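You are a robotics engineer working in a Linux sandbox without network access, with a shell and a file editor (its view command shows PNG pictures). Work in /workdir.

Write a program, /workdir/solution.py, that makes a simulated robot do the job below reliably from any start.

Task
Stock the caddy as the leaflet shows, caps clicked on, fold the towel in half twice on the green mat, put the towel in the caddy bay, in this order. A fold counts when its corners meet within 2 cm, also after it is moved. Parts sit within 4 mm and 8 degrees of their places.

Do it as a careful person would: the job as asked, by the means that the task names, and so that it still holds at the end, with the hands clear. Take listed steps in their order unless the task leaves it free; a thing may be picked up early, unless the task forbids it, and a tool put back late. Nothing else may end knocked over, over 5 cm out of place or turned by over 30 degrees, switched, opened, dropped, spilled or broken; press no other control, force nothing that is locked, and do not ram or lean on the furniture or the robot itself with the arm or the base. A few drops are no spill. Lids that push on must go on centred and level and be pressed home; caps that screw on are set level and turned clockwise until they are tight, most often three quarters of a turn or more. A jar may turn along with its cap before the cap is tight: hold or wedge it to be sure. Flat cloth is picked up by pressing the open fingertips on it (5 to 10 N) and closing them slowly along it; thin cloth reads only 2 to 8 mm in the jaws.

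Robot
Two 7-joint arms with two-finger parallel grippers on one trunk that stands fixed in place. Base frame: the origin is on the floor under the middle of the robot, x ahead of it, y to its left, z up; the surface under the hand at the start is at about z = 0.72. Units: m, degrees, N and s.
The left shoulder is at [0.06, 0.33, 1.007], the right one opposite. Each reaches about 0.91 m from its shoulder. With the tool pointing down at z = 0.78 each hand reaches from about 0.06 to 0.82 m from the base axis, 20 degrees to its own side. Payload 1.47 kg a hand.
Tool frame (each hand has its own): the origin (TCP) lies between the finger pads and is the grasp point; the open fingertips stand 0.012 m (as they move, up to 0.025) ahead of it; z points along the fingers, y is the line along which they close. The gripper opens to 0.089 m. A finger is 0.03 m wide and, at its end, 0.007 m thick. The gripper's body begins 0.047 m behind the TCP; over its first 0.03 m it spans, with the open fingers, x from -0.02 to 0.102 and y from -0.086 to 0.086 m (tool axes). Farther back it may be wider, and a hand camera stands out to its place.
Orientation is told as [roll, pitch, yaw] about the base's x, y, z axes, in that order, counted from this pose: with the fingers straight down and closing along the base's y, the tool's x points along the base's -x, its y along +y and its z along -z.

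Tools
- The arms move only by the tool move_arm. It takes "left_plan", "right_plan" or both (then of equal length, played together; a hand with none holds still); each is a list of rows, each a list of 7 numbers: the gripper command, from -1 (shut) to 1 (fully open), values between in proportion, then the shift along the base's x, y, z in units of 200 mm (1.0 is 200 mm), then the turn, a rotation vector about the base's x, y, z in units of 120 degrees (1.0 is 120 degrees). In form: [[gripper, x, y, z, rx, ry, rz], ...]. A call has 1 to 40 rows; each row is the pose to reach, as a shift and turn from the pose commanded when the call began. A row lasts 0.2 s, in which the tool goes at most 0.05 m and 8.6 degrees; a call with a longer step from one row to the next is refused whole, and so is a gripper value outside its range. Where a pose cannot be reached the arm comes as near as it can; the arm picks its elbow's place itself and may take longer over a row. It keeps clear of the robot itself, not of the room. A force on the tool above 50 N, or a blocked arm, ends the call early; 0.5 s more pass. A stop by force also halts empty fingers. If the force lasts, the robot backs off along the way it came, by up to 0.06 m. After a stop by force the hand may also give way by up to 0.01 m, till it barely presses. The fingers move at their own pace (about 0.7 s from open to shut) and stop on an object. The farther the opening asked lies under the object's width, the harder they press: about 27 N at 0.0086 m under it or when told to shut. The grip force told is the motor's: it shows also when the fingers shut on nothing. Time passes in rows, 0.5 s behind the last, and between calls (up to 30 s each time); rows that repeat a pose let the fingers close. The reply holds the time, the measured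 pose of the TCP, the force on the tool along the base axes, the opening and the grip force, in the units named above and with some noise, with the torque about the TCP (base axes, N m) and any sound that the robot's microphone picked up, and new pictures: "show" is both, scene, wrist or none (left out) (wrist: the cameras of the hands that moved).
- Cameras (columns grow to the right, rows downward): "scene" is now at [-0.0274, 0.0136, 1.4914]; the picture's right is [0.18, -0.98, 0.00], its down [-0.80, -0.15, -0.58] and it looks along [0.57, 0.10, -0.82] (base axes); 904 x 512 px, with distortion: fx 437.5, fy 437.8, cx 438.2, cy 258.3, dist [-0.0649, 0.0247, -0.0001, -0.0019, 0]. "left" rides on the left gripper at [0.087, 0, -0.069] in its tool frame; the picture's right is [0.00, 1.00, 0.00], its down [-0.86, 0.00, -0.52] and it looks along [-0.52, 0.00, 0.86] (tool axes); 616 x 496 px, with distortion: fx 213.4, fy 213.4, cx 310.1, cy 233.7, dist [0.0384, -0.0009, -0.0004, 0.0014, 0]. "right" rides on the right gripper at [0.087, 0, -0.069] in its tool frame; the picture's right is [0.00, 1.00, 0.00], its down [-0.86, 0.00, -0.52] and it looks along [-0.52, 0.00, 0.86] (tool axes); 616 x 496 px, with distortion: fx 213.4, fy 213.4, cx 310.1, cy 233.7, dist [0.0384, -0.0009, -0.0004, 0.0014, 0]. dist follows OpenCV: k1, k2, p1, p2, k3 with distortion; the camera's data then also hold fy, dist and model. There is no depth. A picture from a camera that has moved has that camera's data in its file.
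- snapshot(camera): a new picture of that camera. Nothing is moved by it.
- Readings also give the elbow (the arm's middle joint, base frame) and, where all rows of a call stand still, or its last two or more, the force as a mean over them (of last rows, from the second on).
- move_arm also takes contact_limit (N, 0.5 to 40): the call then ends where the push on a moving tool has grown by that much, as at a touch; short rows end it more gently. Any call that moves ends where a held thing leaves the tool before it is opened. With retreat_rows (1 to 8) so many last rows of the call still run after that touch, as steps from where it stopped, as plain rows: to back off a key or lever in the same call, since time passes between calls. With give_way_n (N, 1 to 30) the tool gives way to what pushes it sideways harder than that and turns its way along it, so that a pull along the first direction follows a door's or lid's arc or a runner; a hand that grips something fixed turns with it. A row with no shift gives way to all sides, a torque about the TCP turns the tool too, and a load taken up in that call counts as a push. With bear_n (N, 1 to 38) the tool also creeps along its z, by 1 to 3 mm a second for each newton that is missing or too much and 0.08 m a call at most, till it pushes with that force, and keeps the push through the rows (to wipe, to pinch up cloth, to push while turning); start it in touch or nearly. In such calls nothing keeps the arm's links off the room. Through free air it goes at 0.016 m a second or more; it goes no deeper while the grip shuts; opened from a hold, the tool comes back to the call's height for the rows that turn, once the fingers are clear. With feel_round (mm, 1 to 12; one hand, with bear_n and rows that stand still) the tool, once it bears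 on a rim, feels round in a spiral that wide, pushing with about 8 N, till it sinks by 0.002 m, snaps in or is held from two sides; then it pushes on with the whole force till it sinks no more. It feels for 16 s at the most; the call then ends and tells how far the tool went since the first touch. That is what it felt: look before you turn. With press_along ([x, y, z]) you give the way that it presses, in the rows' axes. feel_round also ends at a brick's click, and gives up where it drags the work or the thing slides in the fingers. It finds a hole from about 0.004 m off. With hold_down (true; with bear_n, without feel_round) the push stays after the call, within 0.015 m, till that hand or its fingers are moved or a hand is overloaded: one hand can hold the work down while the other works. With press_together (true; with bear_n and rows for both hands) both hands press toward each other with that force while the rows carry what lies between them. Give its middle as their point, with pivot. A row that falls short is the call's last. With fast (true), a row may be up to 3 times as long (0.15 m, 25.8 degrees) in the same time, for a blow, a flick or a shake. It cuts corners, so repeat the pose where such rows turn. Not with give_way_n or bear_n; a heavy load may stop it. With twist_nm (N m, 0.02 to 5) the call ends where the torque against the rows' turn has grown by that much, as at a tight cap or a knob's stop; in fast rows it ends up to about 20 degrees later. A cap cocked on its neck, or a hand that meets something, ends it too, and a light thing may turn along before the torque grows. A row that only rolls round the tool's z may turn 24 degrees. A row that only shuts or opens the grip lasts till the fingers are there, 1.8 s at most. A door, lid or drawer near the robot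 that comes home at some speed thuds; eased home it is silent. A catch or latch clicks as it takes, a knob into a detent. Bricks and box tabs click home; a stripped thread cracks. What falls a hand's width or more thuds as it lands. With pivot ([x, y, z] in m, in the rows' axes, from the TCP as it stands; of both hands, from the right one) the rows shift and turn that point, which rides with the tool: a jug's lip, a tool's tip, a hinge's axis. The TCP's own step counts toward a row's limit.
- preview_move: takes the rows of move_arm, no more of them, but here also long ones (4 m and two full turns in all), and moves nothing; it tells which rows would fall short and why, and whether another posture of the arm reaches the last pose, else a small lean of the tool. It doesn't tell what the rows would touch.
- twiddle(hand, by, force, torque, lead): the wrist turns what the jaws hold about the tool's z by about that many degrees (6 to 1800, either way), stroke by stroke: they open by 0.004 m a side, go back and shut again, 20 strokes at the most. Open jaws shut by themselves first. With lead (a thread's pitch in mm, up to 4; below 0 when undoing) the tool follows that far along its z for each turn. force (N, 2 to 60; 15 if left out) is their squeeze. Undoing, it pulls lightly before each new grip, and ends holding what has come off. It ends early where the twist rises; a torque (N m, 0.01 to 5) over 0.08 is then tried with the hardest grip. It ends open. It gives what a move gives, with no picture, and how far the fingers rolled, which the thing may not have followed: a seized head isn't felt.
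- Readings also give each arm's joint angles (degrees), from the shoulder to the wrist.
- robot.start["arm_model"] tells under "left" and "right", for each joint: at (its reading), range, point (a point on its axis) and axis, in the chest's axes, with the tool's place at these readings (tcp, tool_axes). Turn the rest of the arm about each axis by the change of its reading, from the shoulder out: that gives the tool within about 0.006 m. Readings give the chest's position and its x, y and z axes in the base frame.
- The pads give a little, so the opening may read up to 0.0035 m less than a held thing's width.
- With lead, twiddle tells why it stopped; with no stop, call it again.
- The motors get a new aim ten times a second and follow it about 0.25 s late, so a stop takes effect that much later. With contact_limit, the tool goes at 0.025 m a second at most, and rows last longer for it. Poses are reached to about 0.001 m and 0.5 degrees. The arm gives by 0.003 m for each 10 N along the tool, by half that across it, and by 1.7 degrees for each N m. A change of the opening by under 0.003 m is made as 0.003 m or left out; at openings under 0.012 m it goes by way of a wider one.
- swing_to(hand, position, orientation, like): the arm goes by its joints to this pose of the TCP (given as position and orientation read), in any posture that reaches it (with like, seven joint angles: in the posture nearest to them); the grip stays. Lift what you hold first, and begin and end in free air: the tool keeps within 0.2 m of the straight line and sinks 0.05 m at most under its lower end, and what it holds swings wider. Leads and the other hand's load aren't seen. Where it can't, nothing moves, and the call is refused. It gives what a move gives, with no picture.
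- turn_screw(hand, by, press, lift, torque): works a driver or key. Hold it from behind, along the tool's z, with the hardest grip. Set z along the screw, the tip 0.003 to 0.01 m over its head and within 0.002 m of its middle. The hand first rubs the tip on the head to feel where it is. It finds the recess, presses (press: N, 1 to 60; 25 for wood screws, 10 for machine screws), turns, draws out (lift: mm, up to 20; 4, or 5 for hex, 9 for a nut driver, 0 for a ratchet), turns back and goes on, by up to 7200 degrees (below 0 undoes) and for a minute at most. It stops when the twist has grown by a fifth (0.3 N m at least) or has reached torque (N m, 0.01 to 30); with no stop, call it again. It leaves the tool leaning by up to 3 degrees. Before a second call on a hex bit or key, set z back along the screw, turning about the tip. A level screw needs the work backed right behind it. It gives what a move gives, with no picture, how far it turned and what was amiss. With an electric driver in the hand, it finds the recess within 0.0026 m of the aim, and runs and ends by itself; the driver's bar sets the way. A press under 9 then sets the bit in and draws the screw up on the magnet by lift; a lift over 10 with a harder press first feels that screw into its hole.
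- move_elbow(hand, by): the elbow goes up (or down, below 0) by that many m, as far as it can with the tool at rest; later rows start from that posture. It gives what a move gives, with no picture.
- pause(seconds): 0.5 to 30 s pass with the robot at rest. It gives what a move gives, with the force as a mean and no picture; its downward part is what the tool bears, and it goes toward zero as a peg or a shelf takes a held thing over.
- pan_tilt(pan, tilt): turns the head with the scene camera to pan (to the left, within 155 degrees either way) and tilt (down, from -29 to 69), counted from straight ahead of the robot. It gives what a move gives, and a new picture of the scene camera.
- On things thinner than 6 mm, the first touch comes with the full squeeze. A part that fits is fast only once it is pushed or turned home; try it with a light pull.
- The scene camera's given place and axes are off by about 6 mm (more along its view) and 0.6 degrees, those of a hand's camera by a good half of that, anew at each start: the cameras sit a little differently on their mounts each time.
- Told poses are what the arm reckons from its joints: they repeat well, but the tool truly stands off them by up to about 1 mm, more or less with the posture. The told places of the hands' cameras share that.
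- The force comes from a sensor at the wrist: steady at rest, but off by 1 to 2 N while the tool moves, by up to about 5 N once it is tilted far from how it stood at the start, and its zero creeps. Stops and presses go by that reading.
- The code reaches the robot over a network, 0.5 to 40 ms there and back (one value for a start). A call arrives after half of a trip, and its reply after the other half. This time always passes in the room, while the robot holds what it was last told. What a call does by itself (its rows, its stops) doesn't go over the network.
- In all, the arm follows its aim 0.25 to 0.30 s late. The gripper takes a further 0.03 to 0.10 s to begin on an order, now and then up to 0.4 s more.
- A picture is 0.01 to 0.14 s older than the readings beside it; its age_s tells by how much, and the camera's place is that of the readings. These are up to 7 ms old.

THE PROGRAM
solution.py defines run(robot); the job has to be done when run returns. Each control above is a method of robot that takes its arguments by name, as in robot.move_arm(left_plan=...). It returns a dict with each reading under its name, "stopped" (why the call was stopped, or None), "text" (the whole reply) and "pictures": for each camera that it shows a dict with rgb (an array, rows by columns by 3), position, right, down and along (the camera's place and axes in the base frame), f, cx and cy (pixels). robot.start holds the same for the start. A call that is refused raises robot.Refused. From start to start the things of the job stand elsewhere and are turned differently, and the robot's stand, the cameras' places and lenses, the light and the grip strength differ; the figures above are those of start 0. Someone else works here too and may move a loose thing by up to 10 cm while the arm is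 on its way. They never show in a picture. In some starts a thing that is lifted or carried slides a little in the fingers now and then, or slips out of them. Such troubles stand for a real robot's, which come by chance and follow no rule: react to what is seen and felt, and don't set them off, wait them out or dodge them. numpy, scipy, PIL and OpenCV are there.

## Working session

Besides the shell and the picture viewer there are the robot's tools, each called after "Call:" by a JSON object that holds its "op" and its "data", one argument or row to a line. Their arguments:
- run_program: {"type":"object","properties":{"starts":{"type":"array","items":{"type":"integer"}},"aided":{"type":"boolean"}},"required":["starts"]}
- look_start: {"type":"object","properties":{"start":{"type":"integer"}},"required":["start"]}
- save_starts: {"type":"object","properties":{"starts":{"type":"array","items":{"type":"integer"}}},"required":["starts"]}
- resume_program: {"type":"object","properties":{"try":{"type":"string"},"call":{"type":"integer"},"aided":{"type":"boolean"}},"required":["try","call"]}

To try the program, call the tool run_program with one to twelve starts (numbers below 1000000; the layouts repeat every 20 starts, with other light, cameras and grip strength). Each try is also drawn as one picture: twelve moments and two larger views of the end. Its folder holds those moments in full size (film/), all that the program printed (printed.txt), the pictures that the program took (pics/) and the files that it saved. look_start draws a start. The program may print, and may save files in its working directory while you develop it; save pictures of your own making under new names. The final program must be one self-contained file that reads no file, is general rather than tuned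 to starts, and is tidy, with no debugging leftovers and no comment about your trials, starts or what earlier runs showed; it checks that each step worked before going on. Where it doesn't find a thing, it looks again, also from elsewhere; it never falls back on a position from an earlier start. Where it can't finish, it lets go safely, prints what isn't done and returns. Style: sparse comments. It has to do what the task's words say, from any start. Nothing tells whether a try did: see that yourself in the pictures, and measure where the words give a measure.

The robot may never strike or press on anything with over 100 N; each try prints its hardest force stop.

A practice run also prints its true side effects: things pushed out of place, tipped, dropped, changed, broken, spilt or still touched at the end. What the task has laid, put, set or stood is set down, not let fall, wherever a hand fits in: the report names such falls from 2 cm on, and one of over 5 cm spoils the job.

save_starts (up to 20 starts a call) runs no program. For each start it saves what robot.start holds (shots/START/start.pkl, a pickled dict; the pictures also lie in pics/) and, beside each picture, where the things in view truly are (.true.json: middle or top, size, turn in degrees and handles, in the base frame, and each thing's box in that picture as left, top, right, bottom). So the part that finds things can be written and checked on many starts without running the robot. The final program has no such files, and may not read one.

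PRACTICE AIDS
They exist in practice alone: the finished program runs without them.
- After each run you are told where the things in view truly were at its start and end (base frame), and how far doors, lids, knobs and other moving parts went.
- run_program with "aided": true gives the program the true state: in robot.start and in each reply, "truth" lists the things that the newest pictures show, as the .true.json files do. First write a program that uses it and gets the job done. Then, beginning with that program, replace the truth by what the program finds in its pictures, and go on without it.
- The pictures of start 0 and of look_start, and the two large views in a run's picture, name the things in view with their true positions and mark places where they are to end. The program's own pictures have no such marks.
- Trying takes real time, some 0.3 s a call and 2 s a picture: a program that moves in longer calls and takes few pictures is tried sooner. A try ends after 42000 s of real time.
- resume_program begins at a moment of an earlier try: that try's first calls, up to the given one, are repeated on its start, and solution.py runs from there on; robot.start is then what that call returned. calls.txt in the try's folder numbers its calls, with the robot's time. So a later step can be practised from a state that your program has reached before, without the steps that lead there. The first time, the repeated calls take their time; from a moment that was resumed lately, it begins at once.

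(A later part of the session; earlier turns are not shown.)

View /workdir/tmp/a.png

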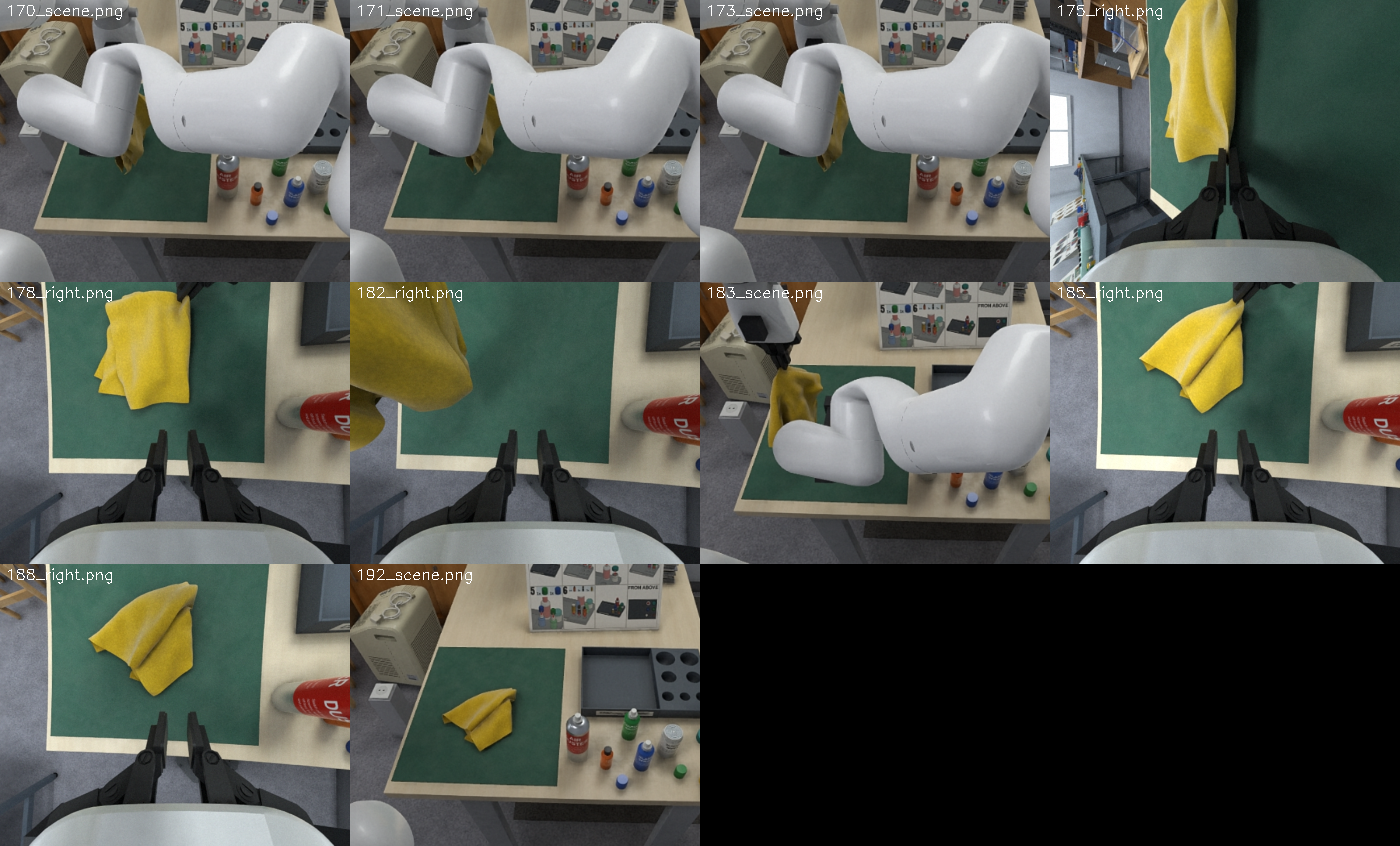

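```bash
cd /workdir && for d in runs/035_start{200,201,202,204,205,206,208,210,211,214,215,217}; do echo == $d; grep -E "^STEP|true \[\[|^placed|^combed|^hang|^laid|pinch" $d/log.txt | awk '/folds 1/{p=1} p' | cut -c1-210 | tr -d "'" | head -12; done 2>/dev/null | head -120
```

```text
== runs/035_start200
STEP 507.0 folds 1
   true [[0.507, 0.524, 0.723], [0.658, 0.27, 0.724], [0.658, 0.266, 0.723], [0.505, 0.516, 0.723]] open 0.51 top 0.734 DIST [4, 8, 290, 293, 295, 299]
   pinch 529.4 {left: 0.0068, right: 0.0072}
placed mean [0.521 0.496 0.739] rel [[-15, 26, -15], [17, -25, 21], [13, -21, 11], [-16, 20, -16]] max xy 59 3d 69 open 0.24 top 0.771 o 0.0068 0.0072
combed mean [0.506 0.524 0.732] rel [[1, -1, -8], [-1, 10, 4], [2, -3, 12], [0, -7, -9]] max xy 17 3d 21 open 0.27 top 0.744 o 0.0396 0.0404
STEP 552.7 folds 1
   true [[0.507, 0.523, 0.724], [0.505, 0.534, 0.737], [0.509, 0.522, 0.742], [0.506, 0.517, 0.723]] open 0.27 top 0.742 DIST [6, 14, 17, 18, 20, 22]
   true [[0.507, 0.523, 0.724], [0.505, 0.534, 0.737], [0.509, 0.522, 0.742], [0.506, 0.517, 0.723]] open 0.27 top 0.742 DIST [6, 14, 17, 18, 20, 22]
== runs/035_start201
STEP 524.4 folds 1
   true [[0.721, 0.221, 0.732], [0.569, 0.471, 0.727], [0.552, 0.465, 0.728], [0.698, 0.207, 0.725]] open 0.55 top 0.734 DIST [18, 28, 293, 294, 296, 297]
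   pinch 545.5 {left: 0.0047, right: 0.004}
placed mean [0.569 0.443 0.744] rel [[13, -20, 20], [0, 28, -16], [-17, 21, -14], [4, -28, 12]] max xy 56 3d 63 open 0.28 top 0.769 o 0.0047 0.004
combed mean [0.555 0.469 0.728] rel [[4, 4, -4], [14, 3, -3], [-4, -4, 0], [-14, -3, 7]] max xy 29 3d 30 open 0.28 top 0.742 o 0.04 0.04
STEP 569.4 folds 1
   true [[0.562, 0.476, 0.723], [0.57, 0.472, 0.723], [0.551, 0.465, 0.723], [0.541, 0.466, 0.732]] open 0.28 top 0.741 DIST [9, 13, 16, 20, 25, 31]
   true [[0.562, 0.476, 0.723], [0.57, 0.472, 0.723], [0.551, 0.465, 0.723], [0.541, 0.466, 0.732]] open 0.28 top 0.741 DIST [9, 13, 16, 20, 25, 31]
== runs/035_start202
STEP 502.1 folds 1
   true [[0.653, 0.178, 0.723], [0.487, 0.425, 0.723], [0.49, 0.425, 0.725], [0.653, 0.177, 0.725]] open 0.51 top 0.74 DIST [2, 4, 296, 297, 298, 298]
   pinch 518.0 {left: 0.0067, right: 0.0045}
placed mean [0.508 0.404 0.738] rel [[19, -22, 12], [-21, 21, -15], [-18, 21, -13], [20, -21, 17]] max xy 59 3d 67 open 0.26 top 0.771 o 0.0067 0.0045
combed mean [0.49  0.436 0.729] rel [[4, 10, 6], [-3, -11, -6], [0, -11, -5], [0, 12, 4]] max xy 23 3d 25 open 0.29 top 0.742 o 0.0397 0.0403
STEP 542.1 folds 2
   true [[0.494, 0.447, 0.736], [0.487, 0.425, 0.723], [0.49, 0.425, 0.724], [0.49, 0.448, 0.734]] open 0.29 top 0.742 DIST [3, 5, 25, 25, 26, 26]
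   pinch 563.5 {left: 0.0128, right: 0.0077}
hang mean [ 0.546 -0.025  0.78 ] rel [[-26, 9, 13], [18, -5, -4], [14, -5, -2], [-5, 0, -5]] max xy 47 3d 50 open 0.07 top 0.922 o 0.012 0.0072
laid mean [ 0.566 -0.026  0.732] rel [[-10, 11, 10], [11, -7, -6], [9, -5, -5], [-11, 0, 1]] max xy 28 3d 32 open 0.21 top 0.772 o 0.012 0.0072
combed mean [ 0.566 -0.026  0.732] rel [[-10, 12, 10], [11, -6, -6], [9, -5, -5], [-11, 1, 1]] max xy 28 3d 32 open 0.25 top 0.752 o 0.0301 0.0301
   true [[0.556, -0.014, 0.742], [0.577, -0.032, 0.726], [0.575, -0.031, 0.727], [0.555, -0.025, 0.733]] open 0.25 top 0.752 DIST [2, 14, 22, 24, 30, 32]
== runs/035_start204
STEP 480.3 folds 1
   true [[0.71, 0.231, 0.726], [0.543, 0.473, 0.734], [0.568, 0.463, 0.723], [0.698, 0.195, 0.725]] open 0.52 top 0.741 DIST [29, 38, 272, 294, 298, 318]
   pinch 502.2 {left: 0.0028, right: 0.0039}
placed mean [0.564 0.409 0.738] rel [[18, -117, 3], [-19, 62, -4], [7, 49, -15], [-6, 5, 18]] max xy 183 3d 183 open 0.27 top 0.786 o 0.0028 0.0039
combed mean [0.56  0.453 0.73 ] rel [[24, -13, -7], [-15, 19, 4], [11, 6, -7], [-20, -11, 12]] max xy 50 3d 52 open 0.26 top 0.754 o 0.0395 0.04
STEP 525.8 folds 1
   true [[0.585, 0.441, 0.723], [0.545, 0.472, 0.734], [0.571, 0.459, 0.723], [0.535, 0.446, 0.734]] open 0.26 top 0.752 DIST [23, 28, 31, 40, 51, 52]
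   true [[0.585, 0.441, 0.723], [0.545, 0.472, 0.734], [0.571, 0.459, 0.723], [0.535, 0.446, 0.734]] open 0.26 top 0.752 DIST [23, 28, 31, 40, 51, 52]
== runs/035_start205
== runs/035_start206
== runs/035_start208
STEP 479.0 folds 1
   true [[0.644, 0.167, 0.725], [0.489, 0.419, 0.723], [0.499, 0.418, 0.723], [0.65, 0.162, 0.725]] open 0.48 top 0.739 DIST [8, 10, 290, 296, 297, 303]
   pinch 500.7 {left: 0.0027, right: 0.0061}
placed mean [0.506 0.391 0.742] rel [[15, -22, 12], [-16, 27, -19], [-5, 24, -19], [8, -27, 25]] max xy 59 3d 74 open 0.25 top 0.773 o 0.0027 0.0061
combed mean [0.496 0.411 0.728] rel [[10, -13, 5], [-6, 7, -6], [5, 4, -5], [-7, 1, 4]] max xy 26 3d 28 open 0.25 top 0.748 o 0.0394 0.0401
STEP 523.2 folds 2
   true [[0.507, 0.399, 0.731], [0.49, 0.418, 0.723], [0.501, 0.415, 0.724], [0.491, 0.415, 0.73]] open 0.25 top 0.747 DIST [8, 11, 12, 18, 23, 27]
   pinch 540.7 {left: 0.0105, right: 0.0099}
hang mean [ 0.535 -0.072  0.748] rel [[3, 43, 48], [14, 32, -1], [27, -4, -21], [-46, -70, -27]] max xy 123 3d 144 open 0.12 top 0.914 o 0.0095 0.0099
laid mean [ 0.535 -0.064  0.731] rel [[29, 40, -5], [15, 26, -4], [2, -7, -5], [-47, -58, 14]] max xy 124 3d 125 open 0.25 top 0.783 o 0.0095 0.0099
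combed mean [ 0.535 -0.062  0.729] rel [[31, 42, -3], [14, 24, -2], [2, -8, -3], [-46, -59, 9]] max xy 127 3d 128 open 0.28 top 0.78 o 0.0296 0.0299
   true [[0.566, -0.02, 0.726], [0.549, -0.038, 0.727], [0.537, -0.07, 0.726], [0.489, -0.121, 0.738]] open 0.28 top 0.78 DIST [25, 34, 58, 71, 103, 128]
== runs/035_start210
STEP 512.2 folds 1
   true [[0.59, 0.471, 0.724], [0.755, 0.222, 0.725], [0.747, 0.212, 0.724], [0.592, 0.466, 0.723]] open 0.51 top 0.738 DIST [5, 13, 293, 298, 299, 303]
   pinch 534.4 {left: 0.0065, right: 0.0041}
placed mean [0.604 0.442 0.739] rel [[-12, 29, -15], [17, -27, 19], [6, -25, 14], [-12, 24, -16]] max xy 63 3d 72 open 0.26 top 0.77 o 0.0065 0.0041
combed mean [0.587 0.466 0.731] rel [[5, 5, -7], [-5, 5, 9], [-4, -8, 8], [6, 0, -8]] max xy 16 3d 22 open 0.27 top 0.743 o 0.0405 0.0399
STEP 556.9 folds 1
   true [[0.592, 0.471, 0.724], [0.58, 0.475, 0.733], [0.582, 0.461, 0.734], [0.593, 0.466, 0.723]] open 0.27 top 0.742 DIST [5, 14, 16, 16, 17, 19]
   true [[0.592, 0.471, 0.724], [0.58, 0.475, 0.733], [0.582, 0.461, 0.734], [0.593, 0.466, 0.723]] open 0.27 top 0.742 DIST [5, 14, 16, 16, 17, 19]
== runs/035_start211
STEP 606.6 folds 1
   true [[0.666, 0.133, 0.724], [0.498, 0.377, 0.729], [0.498, 0.366, 0.727], [0.647, 0.108, 0.724]] open 0.52 top 0.737 DIST [11, 31, 287, 296, 298, 308]
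   pinch 627.5 {left: 0.004, right: 0.0016}
placed mean [0.509 0.345 0.743] rel [[17, -20, 18], [-10, 31, -12], [-10, 18, -17], [2, -29, 11]] max xy 61 3d 65 open 0.28 top 0.766 o 0.004 0.0016
combed mean [0.498 0.36  0.734] rel [[13, -8, -1], [2, 16, -3], [2, 3, -8], [-16, -12, 11]] max xy 33 3d 36 open 0.28 top 0.75 o 0.04 0.0396
STEP 651.0 folds 2
   true [[0.51, 0.354, 0.728], [0.499, 0.376, 0.73], [0.499, 0.363, 0.726], [0.48, 0.351, 0.738]] open 0.28 top 0.75 DIST [14, 14, 25, 25, 32, 32]
   pinch 673.7 {left: 0.0096, right: 0.004}
hang mean [ 0.566 -0.122  0.751] rel [[-14, 58, 46], [2, 57, -5], [37, -39, -25], [-25, -75, -16]] max xy 135 3d 147 open 0.11 top 0.917 o 0.0092 0.004
laid mean [ 0.572 -0.122  0.733] rel [[7, 58, -1], [-9, 54, 2], [37, -40, -7], [-35, -72, 5]] max xy 137 3d 137 open 0.23 top 0.797 o 0.0092 0.004
combed mean [ 0.572 -0.122  0.733] rel [[8, 59, -1], [-9, 55, 2], [37, -40, -7], [-35, -73, 5]] max xy 139 3d 139 open 0.26 top 0.786 o 0.03 0.03
   true [[0.58, -0.063, 0.732], [0.563, -0.067, 0.735], [0.609, -0.162, 0.726], [0.537, -0.195, 0.738]] open 0.26 top 0.786 DIST [18, 80, 103, 106, 131, 139]
== runs/035_start214
STEP 504.5 folds 1
   true [[0.697, 0.059, 0.726], [0.548, 0.317, 0.724], [0.548, 0.318, 0.727], [0.699, 0.063, 0.727]] open 0.5 top 0.745 DIST [3, 5, 296, 296, 298, 299]
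   pinch 526.3 {left: 0.0064, right: 0.0025}
placed mean [0.556 0.292 0.739] rel [[3, -29, 11], [-8, 26, -15], [-9, 27, -12], [13, -22, 17]] max xy 57 3d 62 open 0.24 top 0.769 o 0.0064 0.0025
combed mean [0.54  0.321 0.73 ] rel [[-10, 2, 8], [8, -4, -7], [8, -2, -5], [-6, 4, 5]] max xy 19 3d 24 open 0.26 top 0.746 o 0.0403 0.0395
STEP 549.8 folds 2
   true [[0.527, 0.325, 0.735], [0.548, 0.317, 0.723], [0.548, 0.319, 0.725], [0.533, 0.326, 0.732]] open 0.26 top 0.745 DIST [3, 7, 18, 20, 24, 25]
   pinch 570.5 {left: 0.0073, right: 0.0112}
hang mean [ 0.61  -0.155  0.775] rel [[-8, 0, 5], [10, -1, -1], [8, -1, -3], [-9, 3, 0]] max xy 19 3d 19 open 0.07 top 0.922 o 0.0067 0.0115
laid mean [ 0.614 -0.148  0.732] rel [[-5, 1, 6], [10, -2, -6], [0, -3, -4], [-6, 4, 4]] max xy 17 3d 20 open 0.22 top 0.772 o 0.0053 0.0115
combed mean [ 0.613 -0.149  0.732] rel [[-5, 0, 6], [10, -1, -6], [1, -3, -5], [-6, 3, 4]] max xy 16 3d 19 open 0.26 top 0.759 o 0.03 0.0297
   true [[0.608, -0.149, 0.738], [0.623, -0.15, 0.726], [0.614, -0.152, 0.727], [0.607, -0.146, 0.736]] open 0.26 top 0.759 DIST [4, 9, 13, 13, 19, 19]
== runs/035_start215
== runs/035_start217
STEP 546.6 folds 1
   true [[0.653, 0.019, 0.727], [0.493, 0.267, 0.726], [0.537, 0.257, 0.723], [0.645, -0.016, 0.723]] open 0.52 top 0.74 DIST [36, 45, 265, 294, 295, 321]
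   pinch 568.7 {left: 0.0104, right: 0.0032}
placed mean [0.524 0.236 0.744] rel [[22, -24, 2], [-31, 31, -18], [13, 21, -21], [-5, -26, 38]] max xy 76 3d 84 open 0.28 top 0.782 o 0.0104 0.0032
combed mean [0.517 0.256 0.728] rel [[22, -20, -1], [-24, 12, -3], [20, 2, -6], [-18, 7, 8]] max xy 55 3d 56 open 0.28 top 0.745 o 0.0405 0.0405
STEP 591.4 folds 2
   true [[0.539, 0.236, 0.728], [0.493, 0.267, 0.726], [0.537, 0.257, 0.723], [0.5, 0.264, 0.733]] open 0.28 top 0.744 DIST [10, 22, 39, 45, 48, 56]
   pinch 607.1 {left: 0.0052, right: 0.0064}
hang mean [ 0.553 -0.16   0.785] rel [[-18, 10, 41], [29, -16, -42], [12, 17, 11], [-22, -13, -9]] max xy 54 3d 99 open 0.09 top 0.922 o 0.0052 0.0041
laid mean [ 0.579 -0.16   0.73 ] rel [[17, 13, 7], [0, -16, -3], [15, 15, -4], [-30, -13, 2]] max xy 54 3d 54 open 0.2 top 0.771 o 0.0052 0.0043
combed mean [ 0.578 -0.16   0.73 ] rel [[13, 14, 7], [1, -16, -3], [15, 16, -4], [-30, -13, 2]] max xy 54 3d 54 open 0.23 top 0.754 o 0.03 0.0304
   true [[0.591, -0.146, 0.737], [0.579, -0.176, 0.727], [0.593, -0.144, 0.726], [0.548, -0.173, 0.732]] open 0.23 top 0.754 DIST [11, 32, 34, 35, 51, 54]
```

```bash
cd /workdir; cat src/70_stock.py
```

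```text
# ---------------------------------------------------------------- stocking the caddy

ORDER = ('pot', 'can', 'lid', 'red cap', 'green bottle', 'blue bottle', 'green cap', 'blue cap', 'remover', 'brush', 'swab tube')
# Each cap with the part that it goes on, and the height of its rim on that part when home.
CAPS = {'lid': ('pot', 0.0705), 'red cap': ('can', 0.14), 'green cap': ('green bottle', 0.0825), 'blue cap': ('blue bottle', 0.0825)}
PICK_PLAY, PLACE_PLAY, CLEAR = 0.005, 0.003, 0.014
HAND = 'right'


class Stocker:
    def __init__(self, arms, hands):
        self.arms, self.hands, self.chain = arms, hands, arms.chain[HAND]
        self.caddy, self.bodies, self.placed, self.snaps = None, {}, set(), 0

    def others(self, name):
        return [body for other, body in self.bodies.items() if other != name]

    def look(self, camera=HAND):
        return paint(self.arms.look(camera), level_grid(self.caddy.xy - [0.05, 0], (0.25, 0.22), 0.005, TABLE))

    def within_reach(self, pos, rot):
        joints = self.chain.posture(pos, rot)
        return joints is not None and abs(joints[6]) < 150 and joints[3] < 163

    def go(self, way):
        return self.arms.play({HAND: way + way[-1:]})

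    def rise(self, z):
        pos, rot = self.arms.aim[HAND]
        return self.arms.line(HAND, *self.hands.eased(HAND, at(pos, max(z, pos[2])), rot))

    def visit(self, xy, z, nose):
        way = self.rise(z)
        self.go(way + self.arms.line(HAND, *self.hands.pose(HAND, at(xy, z), nose, 0), FULL, start=way[-1]))
        return self.look()

    def spots(self, centre, half, cell=0.005):
        spots = level_grid(centre, half, cell, 0).reshape(-1, 3)[:, :2]
        spots = spots[spots[:, 0] < self.caddy.xy[0] + 0.2]
        return lifted(spots, self.caddy.ground(spots))

    def survey(self):
        """Find the caddy, and learn from its holes how the hand's camera is mounted."""
        arms = self.arms
        for _ in range(3):
            self.hands.park(HAND)
            self.caddy, match = spot_caddy(arms.look('scene'), (0.65, -0.15), (0.3, 0.45), range(0, 360, 4))
            plate = self.caddy.world(PLATE)
            if match < 0.6 or not self.hands.enter(HAND, at(plate - [0.1, 0], 0.98), -90):
                arms.robot.pan_tilt(pan=heading(plate), tilt=55)
                continue
            views = [self.visit(plate + shift, z, nose) for shift, z, nose in (
                ((-0.03, 0), 0.91, -90), ((-0.03, 0), 0.84, -90), ((-0.07, 0), 0.91, -45), ((-0.07, 0.0), 0.91, 20),
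                ((-0.03, 0), 0.91, 90), ((-0.03, -0.02), 0.84, 90), ((-0.03, 0), 0.91, 90))]
            caddy, match = spot_caddy(views[0], plate, 0.04, self.caddy.yaw + np.arange(-4, 5))
            caddy, fix, share = fit_caddy(views, caddy, list(HOLES), True)
            log('caddy', caddy.xy.round(4), round(caddy.yaw, 2), match, share, fix.round(4).tolist(), arms.reply['time_s'])
            if share > 0.25:
                self.caddy, arms.fix[HAND] = caddy, fix
                return
        raise Failed('the caddy was not found')

    def find_parts(self):
        """Find all that is still to be placed, standing in front of the caddy or fallen anywhere."""
        centre = self.caddy.xy
        views = [self.visit(centre + shift, 0.93, nose) for shift, nose in (
            ((-0.22, -0.17), 45), ((-0.27, -0.02), 0), ((-0.22, 0.13), -45))]
        self.bodies = {name: self.bodies[name] for name in self.placed}
        spots, doubtful = self.spots(centre - [0.15, 0], (0.3, 0.35)), []
        for name in SHAPES:
            if name not in self.placed:
                body, fit = find_part(views, name, spots[spots[:, 2] == TABLE], self.others(name))
                if fit < 1:
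                    body, fit = self.best_pose(views, name, spots)
                    log(' found', name, body and off(body), body and body.axis.round(1), round(fit, 2))
                if fit > 0.7:
                    self.bodies[name] = body
                    doubtful += [body] if fit < 0.85 or not body.upright else []
        for body in doubtful:
            if not self.inspect(body):
                del self.bodies[body.name]

    def best_pose(self, views, name, spots):
        holes = [at(self.caddy.hole(hole), CADDY_FLOOR) for hole in HOLES if HOLES[hole][2] > SHAPES[name].radius]
        body, fit = max(find_part(views, name, np.vstack([spots, *holes]), self.others(name)),
                        find_part(views, name, spots, self.others(name), lying=True), key=lambda found: found[1])
        if body and abs(body.axis[2]) < 0.15:
            axis, middle = unit(at(body.axis, 0)), at(body.middle, self.caddy.ground(body.middle[:2]) + body.shape.radius)
            if abs(middle[2] - body.middle[2]) < 0.005:
                body = Body(name, middle - axis * body.shape.height / 2, axis)
        return body, fit

    def search(self, name):
        """Look all over the table for a part, from the head and from the hand, and then closely at the likeliest places."""
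        centre = self.caddy.xy
        spots = self.spots(centre + [-0.12, 0.15], (0.32, 0.55), 0.007)
        views = [self.visit(centre + shift, 0.98, nose) for shift, nose in (((-0.08, -0.1), 0), ((-0.2, 0.2), 0))]
        self.hands.park(HAND)
        guesses = [self.best_pose([view], name, spots) for view in (*views, self.look('scene'))]
        self.hands.enter(HAND, at(centre - [0.2, 0], 1.0), 0)
        for guess, fit in sorted(guesses, key=lambda found: -found[1]):
            log(' guess', name, guess and off(guess), round(fit, 2))
            if fit > 0.45 and self.inspect(guess):
                return
        raise Failed(f'the {name} was not found')

    def inspect(self, guess):
        """Look at a part from two sides; True if it is there."""
        name, xy = guess.name, guess.middle[:2]
        outward = heading(xy - self.chain.shoulder[:2])
        views = [self.visit(xy - 0.03 * toward(outward), 0.93, outward + turn) for turn in (-80, 0, 80)]
        body, fit = self.best_pose(views, name, self.spots(xy, 0.06, 0.004))
        log(' inspected', name, body and off(body), body and body.axis.round(2), round(fit, 2))
        if fit > 0.65:
            self.bodies[name] = body
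        return fit > 0.65

    def seat(self, name):
        if name in CAPS:
            return Body(name, self.bodies[CAPS[name][0]].point(CAPS[name][1]))
        return Body(name, at(self.caddy.hole(name), CADDY_FLOOR))

    def clear_of_all(self, pose):
        return min((apart(pose, other) for other in self.others(pose.name)), default=1)

    def stopovers(self, body):
        """Poses on a part's way to standing upright, on the most open spots in front of the caddy or in its bay."""
        name, shape = body.name, body.shape
        areas = [self.spots(self.caddy.xy + [-0.225, y], 0.025, 0.025) for y in (-0.14, -0.02, 0.1, 0.22)]
        standing = [max((Body(name, spot) for spot in area), key=self.clear_of_all) for area in areas]
        standing = sorted([*standing, Body(name, at(self.caddy.world(BAY), CADDY_FLOOR))], key=self.clear_of_all, reverse=True)
        standing = [pose for pose in standing if self.clear_of_all(pose) > 0.015]
        yield from standing
        for angle, stand in itertools.product((180, -135, 135, -90, 90, 0), standing):
            axis = at(toward(angle), 0)
            pose = Body(name, stand.foot - axis * shape.height / 2 + shape.radius * UP, axis)
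            if self.clear_of_all(pose) > 0.015 and self.plan(body, pose) and self.plan(pose, stand):
                yield pose
        if body.axis[2] < -0.9:
            yield from (Body(name, stand.point(shape.height), -UP) for stand in standing)

    def route(self, name):
        """The next move on a part's way to its seat, as (part, goal, plan) or None; it may be to clear a neighbour away."""
        body = self.bodies[name]
        near = [other for other in self.others(name) if other.name not in self.placed and apart(body, other) < 0.05]
        moves = itertools.chain([(body, self.seat(name))] * body.upright,
                                ((part, goal) for part in [body, *near] for goal in self.stopovers(part)))
        for part, goal in moves:
            plan = np.linalg.norm(goal.foot - part.foot) + np.linalg.norm(goal.axis - part.axis) > 0.02 and self.plan(part, goal)
            if plan:
                return part, goal, plan
        return None

    def ceiling(self, name, start, end):
        """The height at which the hand clears what stands about its way."""
        run = end[:2] - start[:2]
        tops = [CADDY_TOP + 0.02]
        for body in self.others(name):
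            share = np.clip((body.middle[:2] - start[:2]) @ run / max(run @ run, 1e-9), 0, 1)
            if np.linalg.norm(start[:2] + share * run - body.middle[:2]) < 0.14:
                tops.append(body.top)
        return max(tops) + 0.02

    def skyline(self, name, xy):
        """The height of the highest thing at or close to each of some places."""
        heights = np.where((np.abs(self.caddy.local(xy)) < CADDY_HALF + CLEAR).all(-1), CADDY_TOP, TABLE)
        for body in self.others(name):
            heights = np.maximum(heights, body.top * (body_distance(lifted(xy, body.middle[2]), body) < CLEAR))
        return heights

    def carry_way(self, grip, start, end):
        """Rows that take a held part from one pose of the hand to another, no higher than it has to go."""
        line = self.arms.line
        way = [(*start, grip.width - 0.009)]
        across = way + line(HAND, *end, step=0.02, start=way[0])
        own = np.vstack([*hand_points(grip.width), grip.points()])
        points = np.array([at(pos, 0) + own @ tool_axes(rot).T for pos, rot, _ in across])
        needs = ndimage.maximum_filter1d((self.skyline(grip.name, points[..., :2]) + CLEAR - points[..., 2]).max(1), 3)
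        needs[[0, -1]] = np.maximum(needs[[0, -1]], [start[0][2], end[0][2]])
        heights = np.minimum(np.maximum.accumulate(needs), np.maximum.accumulate(needs[::-1])[::-1])
        for (pos, rot, _), z in zip(across, heights):
            way += line(HAND, at(pos, z), rot, step=0.03, start=way[-1])
        return way[1:] + line(HAND, *end, step=0.03, start=way[-1])

    def plan(self, body, goal):
        """The grip and the two spins that leave the hand most room at a part and at its goal, or None."""
        name, others = body.name, self.others(body.name)
        if body.upright and goal.upright:
            kinds = [(pitch, 0.012) for pitch in (0, 15, 30, 45, 55, -15, -30)]
        else:
            kinds = [(pitch, depth) for pitch in (45, 58, -30, -38, 90, 70, -70, -90, -125, -135, 145)
                     for depth in (0.01, 0.003, -0.003) if depth > 0 or abs(toward(pitch)[0]) > 0.5]
        spins, lasts, options = spins_on(body), spins_on(goal), []
        for pitch, depth in kinds:
            for rank, low in enumerate(GRIPS[name]):
                grip = Grip(name, pitch, low, depth)
                pick, place = (np.minimum(grip.rooms(pose, play, others, self.caddy), 0.011)
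                               for pose, play in ((body, PICK_PLAY), (goal, PLACE_PLAY)))
                merit = (np.minimum.outer(pick, place) + 0.2 * np.add.outer(pick, place) - 5e-5 * abs(pitch) + 0.3 * depth
                         - 0.0015 * rank - 8e-6 * (np.abs(np.subtract.outer(spins, lasts)) + np.abs(lasts + 170)))
                options += [(merit[i, j], grip, spins[i], lasts[j]) for i in np.flatnonzero(pick > 0.002)
                            for j in np.flatnonzero(place > 0.002)]
        feasible = functools.cache(lambda grip, pose, spin: all(self.within_reach(*grip.pose(pose, spin, rise)) for rise in (0, 0.07)))
        ranked = (option[1:] for option in sorted(options, key=lambda option: -option[0]))
        ranked = (option for option in ranked if feasible(option[0], goal, option[2]) and feasible(option[0], body, option[1]))
        for grip, spin, last in itertools.islice(ranked, 150):
            if all(self.within_reach(*row[:2]) for row in self.carry_way(grip, grip.pose(body, spin), grip.pose(goal, last))[::2]):
                return grip, spin, last
        return None

    def reach_for(self, pos, rot, gap):
        """Bring the empty hand over everything to a pose."""
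        arms = self.arms
        high = self.ceiling(None, arms.aim[HAND][0], pos) + 0.03
        way = self.rise(high)
        if np.abs(np.array(arms.reply[HAND + '_joint angles'])[[0, 2]]).max() > 100:
            self.go(way + arms.line(HAND, *self.hands.pose(HAND, at(self.caddy.xy - [0.16, 0], 1.0), 0, 0), start=way[-1]))
            self.hands.enter(HAND, at(self.caddy.xy - [0.18, 0], 1.0), 0)
            way = arms.line(HAND)
        way += arms.line(HAND, *self.hands.eased(HAND, at(pos, max(high, pos[2])), rot), gap, start=way[-1])
        self.go(way + arms.line(HAND, pos, rot, start=way[-1]))
        if np.linalg.norm(arms.pose(HAND)[0] - pos) > 0.004:
            raise Missed('the hand did not get there')

    def confirm(self, body, reach):
        """The part as the hand's camera sees it now, within reach of where it was."""
        view, others = self.look(), self.others(body.name)
        if not body.upright:
            seen, quality = edge_fit([view], body, others, level_grid((0, 0), reach / 2, 0.0005, 0).reshape(-1, 3))
        else:
            seen, quality = settle([view], body, others, reach)
        like = likeness([view], seen, others)[0]
        log('  seen', off(seen), round(quality, 2), round(like, 2), self.arms.reply['time_s'])
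        if quality < 0.22 or like < 0.2 and body.upright:
            raise Missed(f'the {body.name} is not where it was')
        return seen

    def pick(self, body, grip, spin):
        arms = self.arms
        pos, rot = grip.pose(body, spin)
        rise = body.top + 0.045 - pos[2]
        self.reach_for(pos + rise * UP, rot, grip.width + 2 * PICK_PLAY)
        for reach in (0.01, 0.005, 0.005):
            last, body = body, self.confirm(body, reach)
            if reach < 0.01 and np.linalg.norm(body.foot - last.foot) < 0.002:
                break
            arms.move(HAND, *grip.pose(body, spin, rise))
        self.bodies[body.name] = body
        pos, rot = grip.pose(body, spin)
        if not arms.move(HAND, pos, rot, step=0.02, contact_limit=3) and arms.pose(HAND)[0][2] > pos[2] + 0.003:
            raise Missed(f'the fingers touched something on the way to the {body.name}')
        arms.move(HAND, gap=grip.width - 0.009)
        if abs(arms.opening(HAND) - grip.width) > 0.005:
            arms.move(HAND, gap=grip.width + 2 * PICK_PLAY)
            raise Missed(f'the fingers did not get the {body.name}')

    def carry(self, grip, goal, spin, rise):
        arms = self.arms
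        arrived = self.go(self.carry_way(grip, arms.aim[HAND], grip.pose(goal, spin, rise)))
        if arms.opening(HAND) < grip.width - 0.005:
            raise Missed(f'the {grip.name} slipped out')
        return arrived

    def lower(self, grip, goal, spin, limit):
        """Lower a held part until it rests; returns how far over its goal it stopped."""
        self.arms.move(HAND, *grip.pose(goal, spin, -0.008), step=0.004, contact_limit=limit)
        return self.shortfall(grip, goal)

    def shortfall(self, grip, goal):
        if self.arms.opening(HAND) < grip.width - 0.005:
            raise Missed(f'the {grip.name} slipped out')
        log('   foot over goal', (1000 * (grip.body(*self.arms.pose(HAND)).foot - goal.foot)).round(1))
        return grip.body(*self.arms.pose(HAND)).foot[2] - goal.foot[2]

    def let_go(self, grip, goal):
        arms = self.arms
        self.bodies[goal.name] = goal
        arms.move(HAND, gap=grip.width + 2 * PLACE_PLAY)
        self.go(arms.line(HAND, at(arms.aim[HAND][0], goal.top + 0.045), step=0.02))

    def set_down(self, grip, goal, spin):
        self.carry(grip, goal, spin, 0.02)
        self.lower(grip, goal, spin, 4)
        self.let_go(grip, goal)

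    def push(self, limit):
        """Push straight down, harder and harder, until something snaps or the force reaches the limit."""
        arms = self.arms
        start, snaps = arms.pose(HAND)[0], arms.snaps
        for _ in range(18):
            pos, force = arms.pose(HAND)[0], arms.force(HAND)[2]
            if arms.snaps > snaps or force > limit - 1 or start[2] - pos[2] > 0.02:
                break
            if not arms.move(HAND, arms.aim[HAND][0] + at(start - pos, -np.clip(0.0005 * (limit - force), 0.001, 0.005)), count=2):
                break
        log('    pushed', (1000 * (arms.pose(HAND)[0] - start)).round(1), arms.force(HAND), arms.snaps - snaps)

    def touch(self, point, yaws, bodies):
        """Set the shut fingertips on a point from above, in one of the given yaws; returns the pose."""
        points, now = np.vstack(hand_points(0)), split(self.arms.aim[HAND][1])[1]
        rots = [(attitude(yaw, pitch), pitch) for pitch in (0, 10, 20, 30, 45) for yaw in sorted(yaws, key=lambda yaw: abs(wrap(yaw - now)))]
        poses = [(point - tool_axes(rot) @ [-0.015 * (pitch > 0), 0, finger_reach(0)], rot) for rot, pitch in rots]
        for least, (pos, rot) in itertools.product((0.01, 0.001), poses):
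            if (room_for(pos + points @ tool_axes(rot).T, bodies, self.caddy) > least
                    and all(self.within_reach(pos + rise * UP, rot) for rise in (-0.03, 0.02))):
                self.reach_for(pos + 0.015 * UP, rot, 0)
                self.arms.move(HAND, pos - 0.01 * UP, step=0.004, contact_limit=3)
                return pos
        raise Failed('there is no room for the fingers')

    def press(self, cap):
        pos = self.touch(cap.point(cap.shape.height), SPINS, [body for body in self.others(cap.name) if body.name != CAPS[cap.name][0]])
        self.push(47)
        self.arms.move(HAND, pos + 0.02 * UP, step=0.02)

    def roll_clear(self, body):
        """Roll a lying part a little toward its more open side."""
        if abs(body.axis[2]) > 0.5:
            raise Failed(f'there is no room to take the {body.name}')
        others, side = self.others(body.name), unit(np.cross(body.axis, UP))
        way = max(side, -side, key=lambda way: room_for(body.middle + 0.035 * way[None], others, self.caddy))
        pos = self.touch(at(body.middle + 0.004 * way, body.middle[2] + body.shape.radius), [heading(way), heading(-way)], others)
        self.go(self.arms.line(HAND, self.arms.aim[HAND][0] + 0.02 * way, step=0.004))
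        self.arms.move(HAND, pos + 0.02 * (way + UP), step=0.01)

    def insert(self, grip, seat, spin):
        """Put a held part into its hole or a held cap on its part; False if it is still in the hand."""
        arms, name = self.arms, seat.name
        self.carry(grip, seat, spin, (self.bodies[CAPS[name][0]].top if name in CAPS else CADDY_TOP) - seat.foot[2] + 0.012)
        if self.lower(grip, seat, spin, 8) > 0.009:
            arms.play({HAND: [(*arms.aim[HAND], arms.gap[HAND])] * 3}, bear_n=10, feel_round=5, press_along=[0, 0, -1])
            brief(arms, HAND, '   felt')
            if self.shortfall(grip, seat) > 0.009:
                return False
        self.let_go(grip, seat)
        return True

    def advance(self, name):
        """Take a part to its seat, or to a pose from which that will be possible; True once it is seated."""
        move = self.route(name)
        if not move:
            log('ROLL', name)
            self.roll_clear(self.bodies[name])
            return self.review(self.bodies[name])
        body, goal, (grip, spin, last) = move
        log('plan', body.name, 'pitch', round(grip.pitch), 'foot', grip.foot.round(3), spin, last, goal.foot.round(3), goal.axis.round(1))
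        self.pick(body, grip, spin)
        if not np.allclose(goal.foot, self.seat(name).foot):
            self.set_down(grip, goal, last)
            return self.review(goal)
        self.snaps = self.arms.snaps
        if not self.insert(grip, goal, last):
            self.set_down(grip, self.bodies[name], spin)
            raise Missed(f'the {name} did not go in')
        return True

    def review(self, body):
        if not self.inspect(body):
            raise Missed(f'the {body.name} did not stay where it was put')
        return False

    def click_on(self, name):
        for _ in range(4):
            try:
                if self.arms.snaps == self.snaps:
                    self.press(self.bodies[name])
            except Missed as reason:
                print(f'Trying again: {reason}.')
        if self.arms.snaps == self.snaps:
            raise Failed(f'the {name} did not click on')

    def stock(self):
        self.survey()
        self.find_parts()
        for name in ORDER:
            for _ in range(14):
                try:
                    if name not in self.bodies:
                        self.search(name)
                    if self.advance(name):
                        self.placed.add(name)
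                        break
                except Missed as reason:
                    print(f'Looking again: {reason}.')
                    log('MISSED', reason)
                    self.go(self.rise(0.96))
                    self.find_parts()
            else:
                raise Failed(f'the {name} could not be put in its place')
            if name in CAPS:
                self.click_on(name)
```

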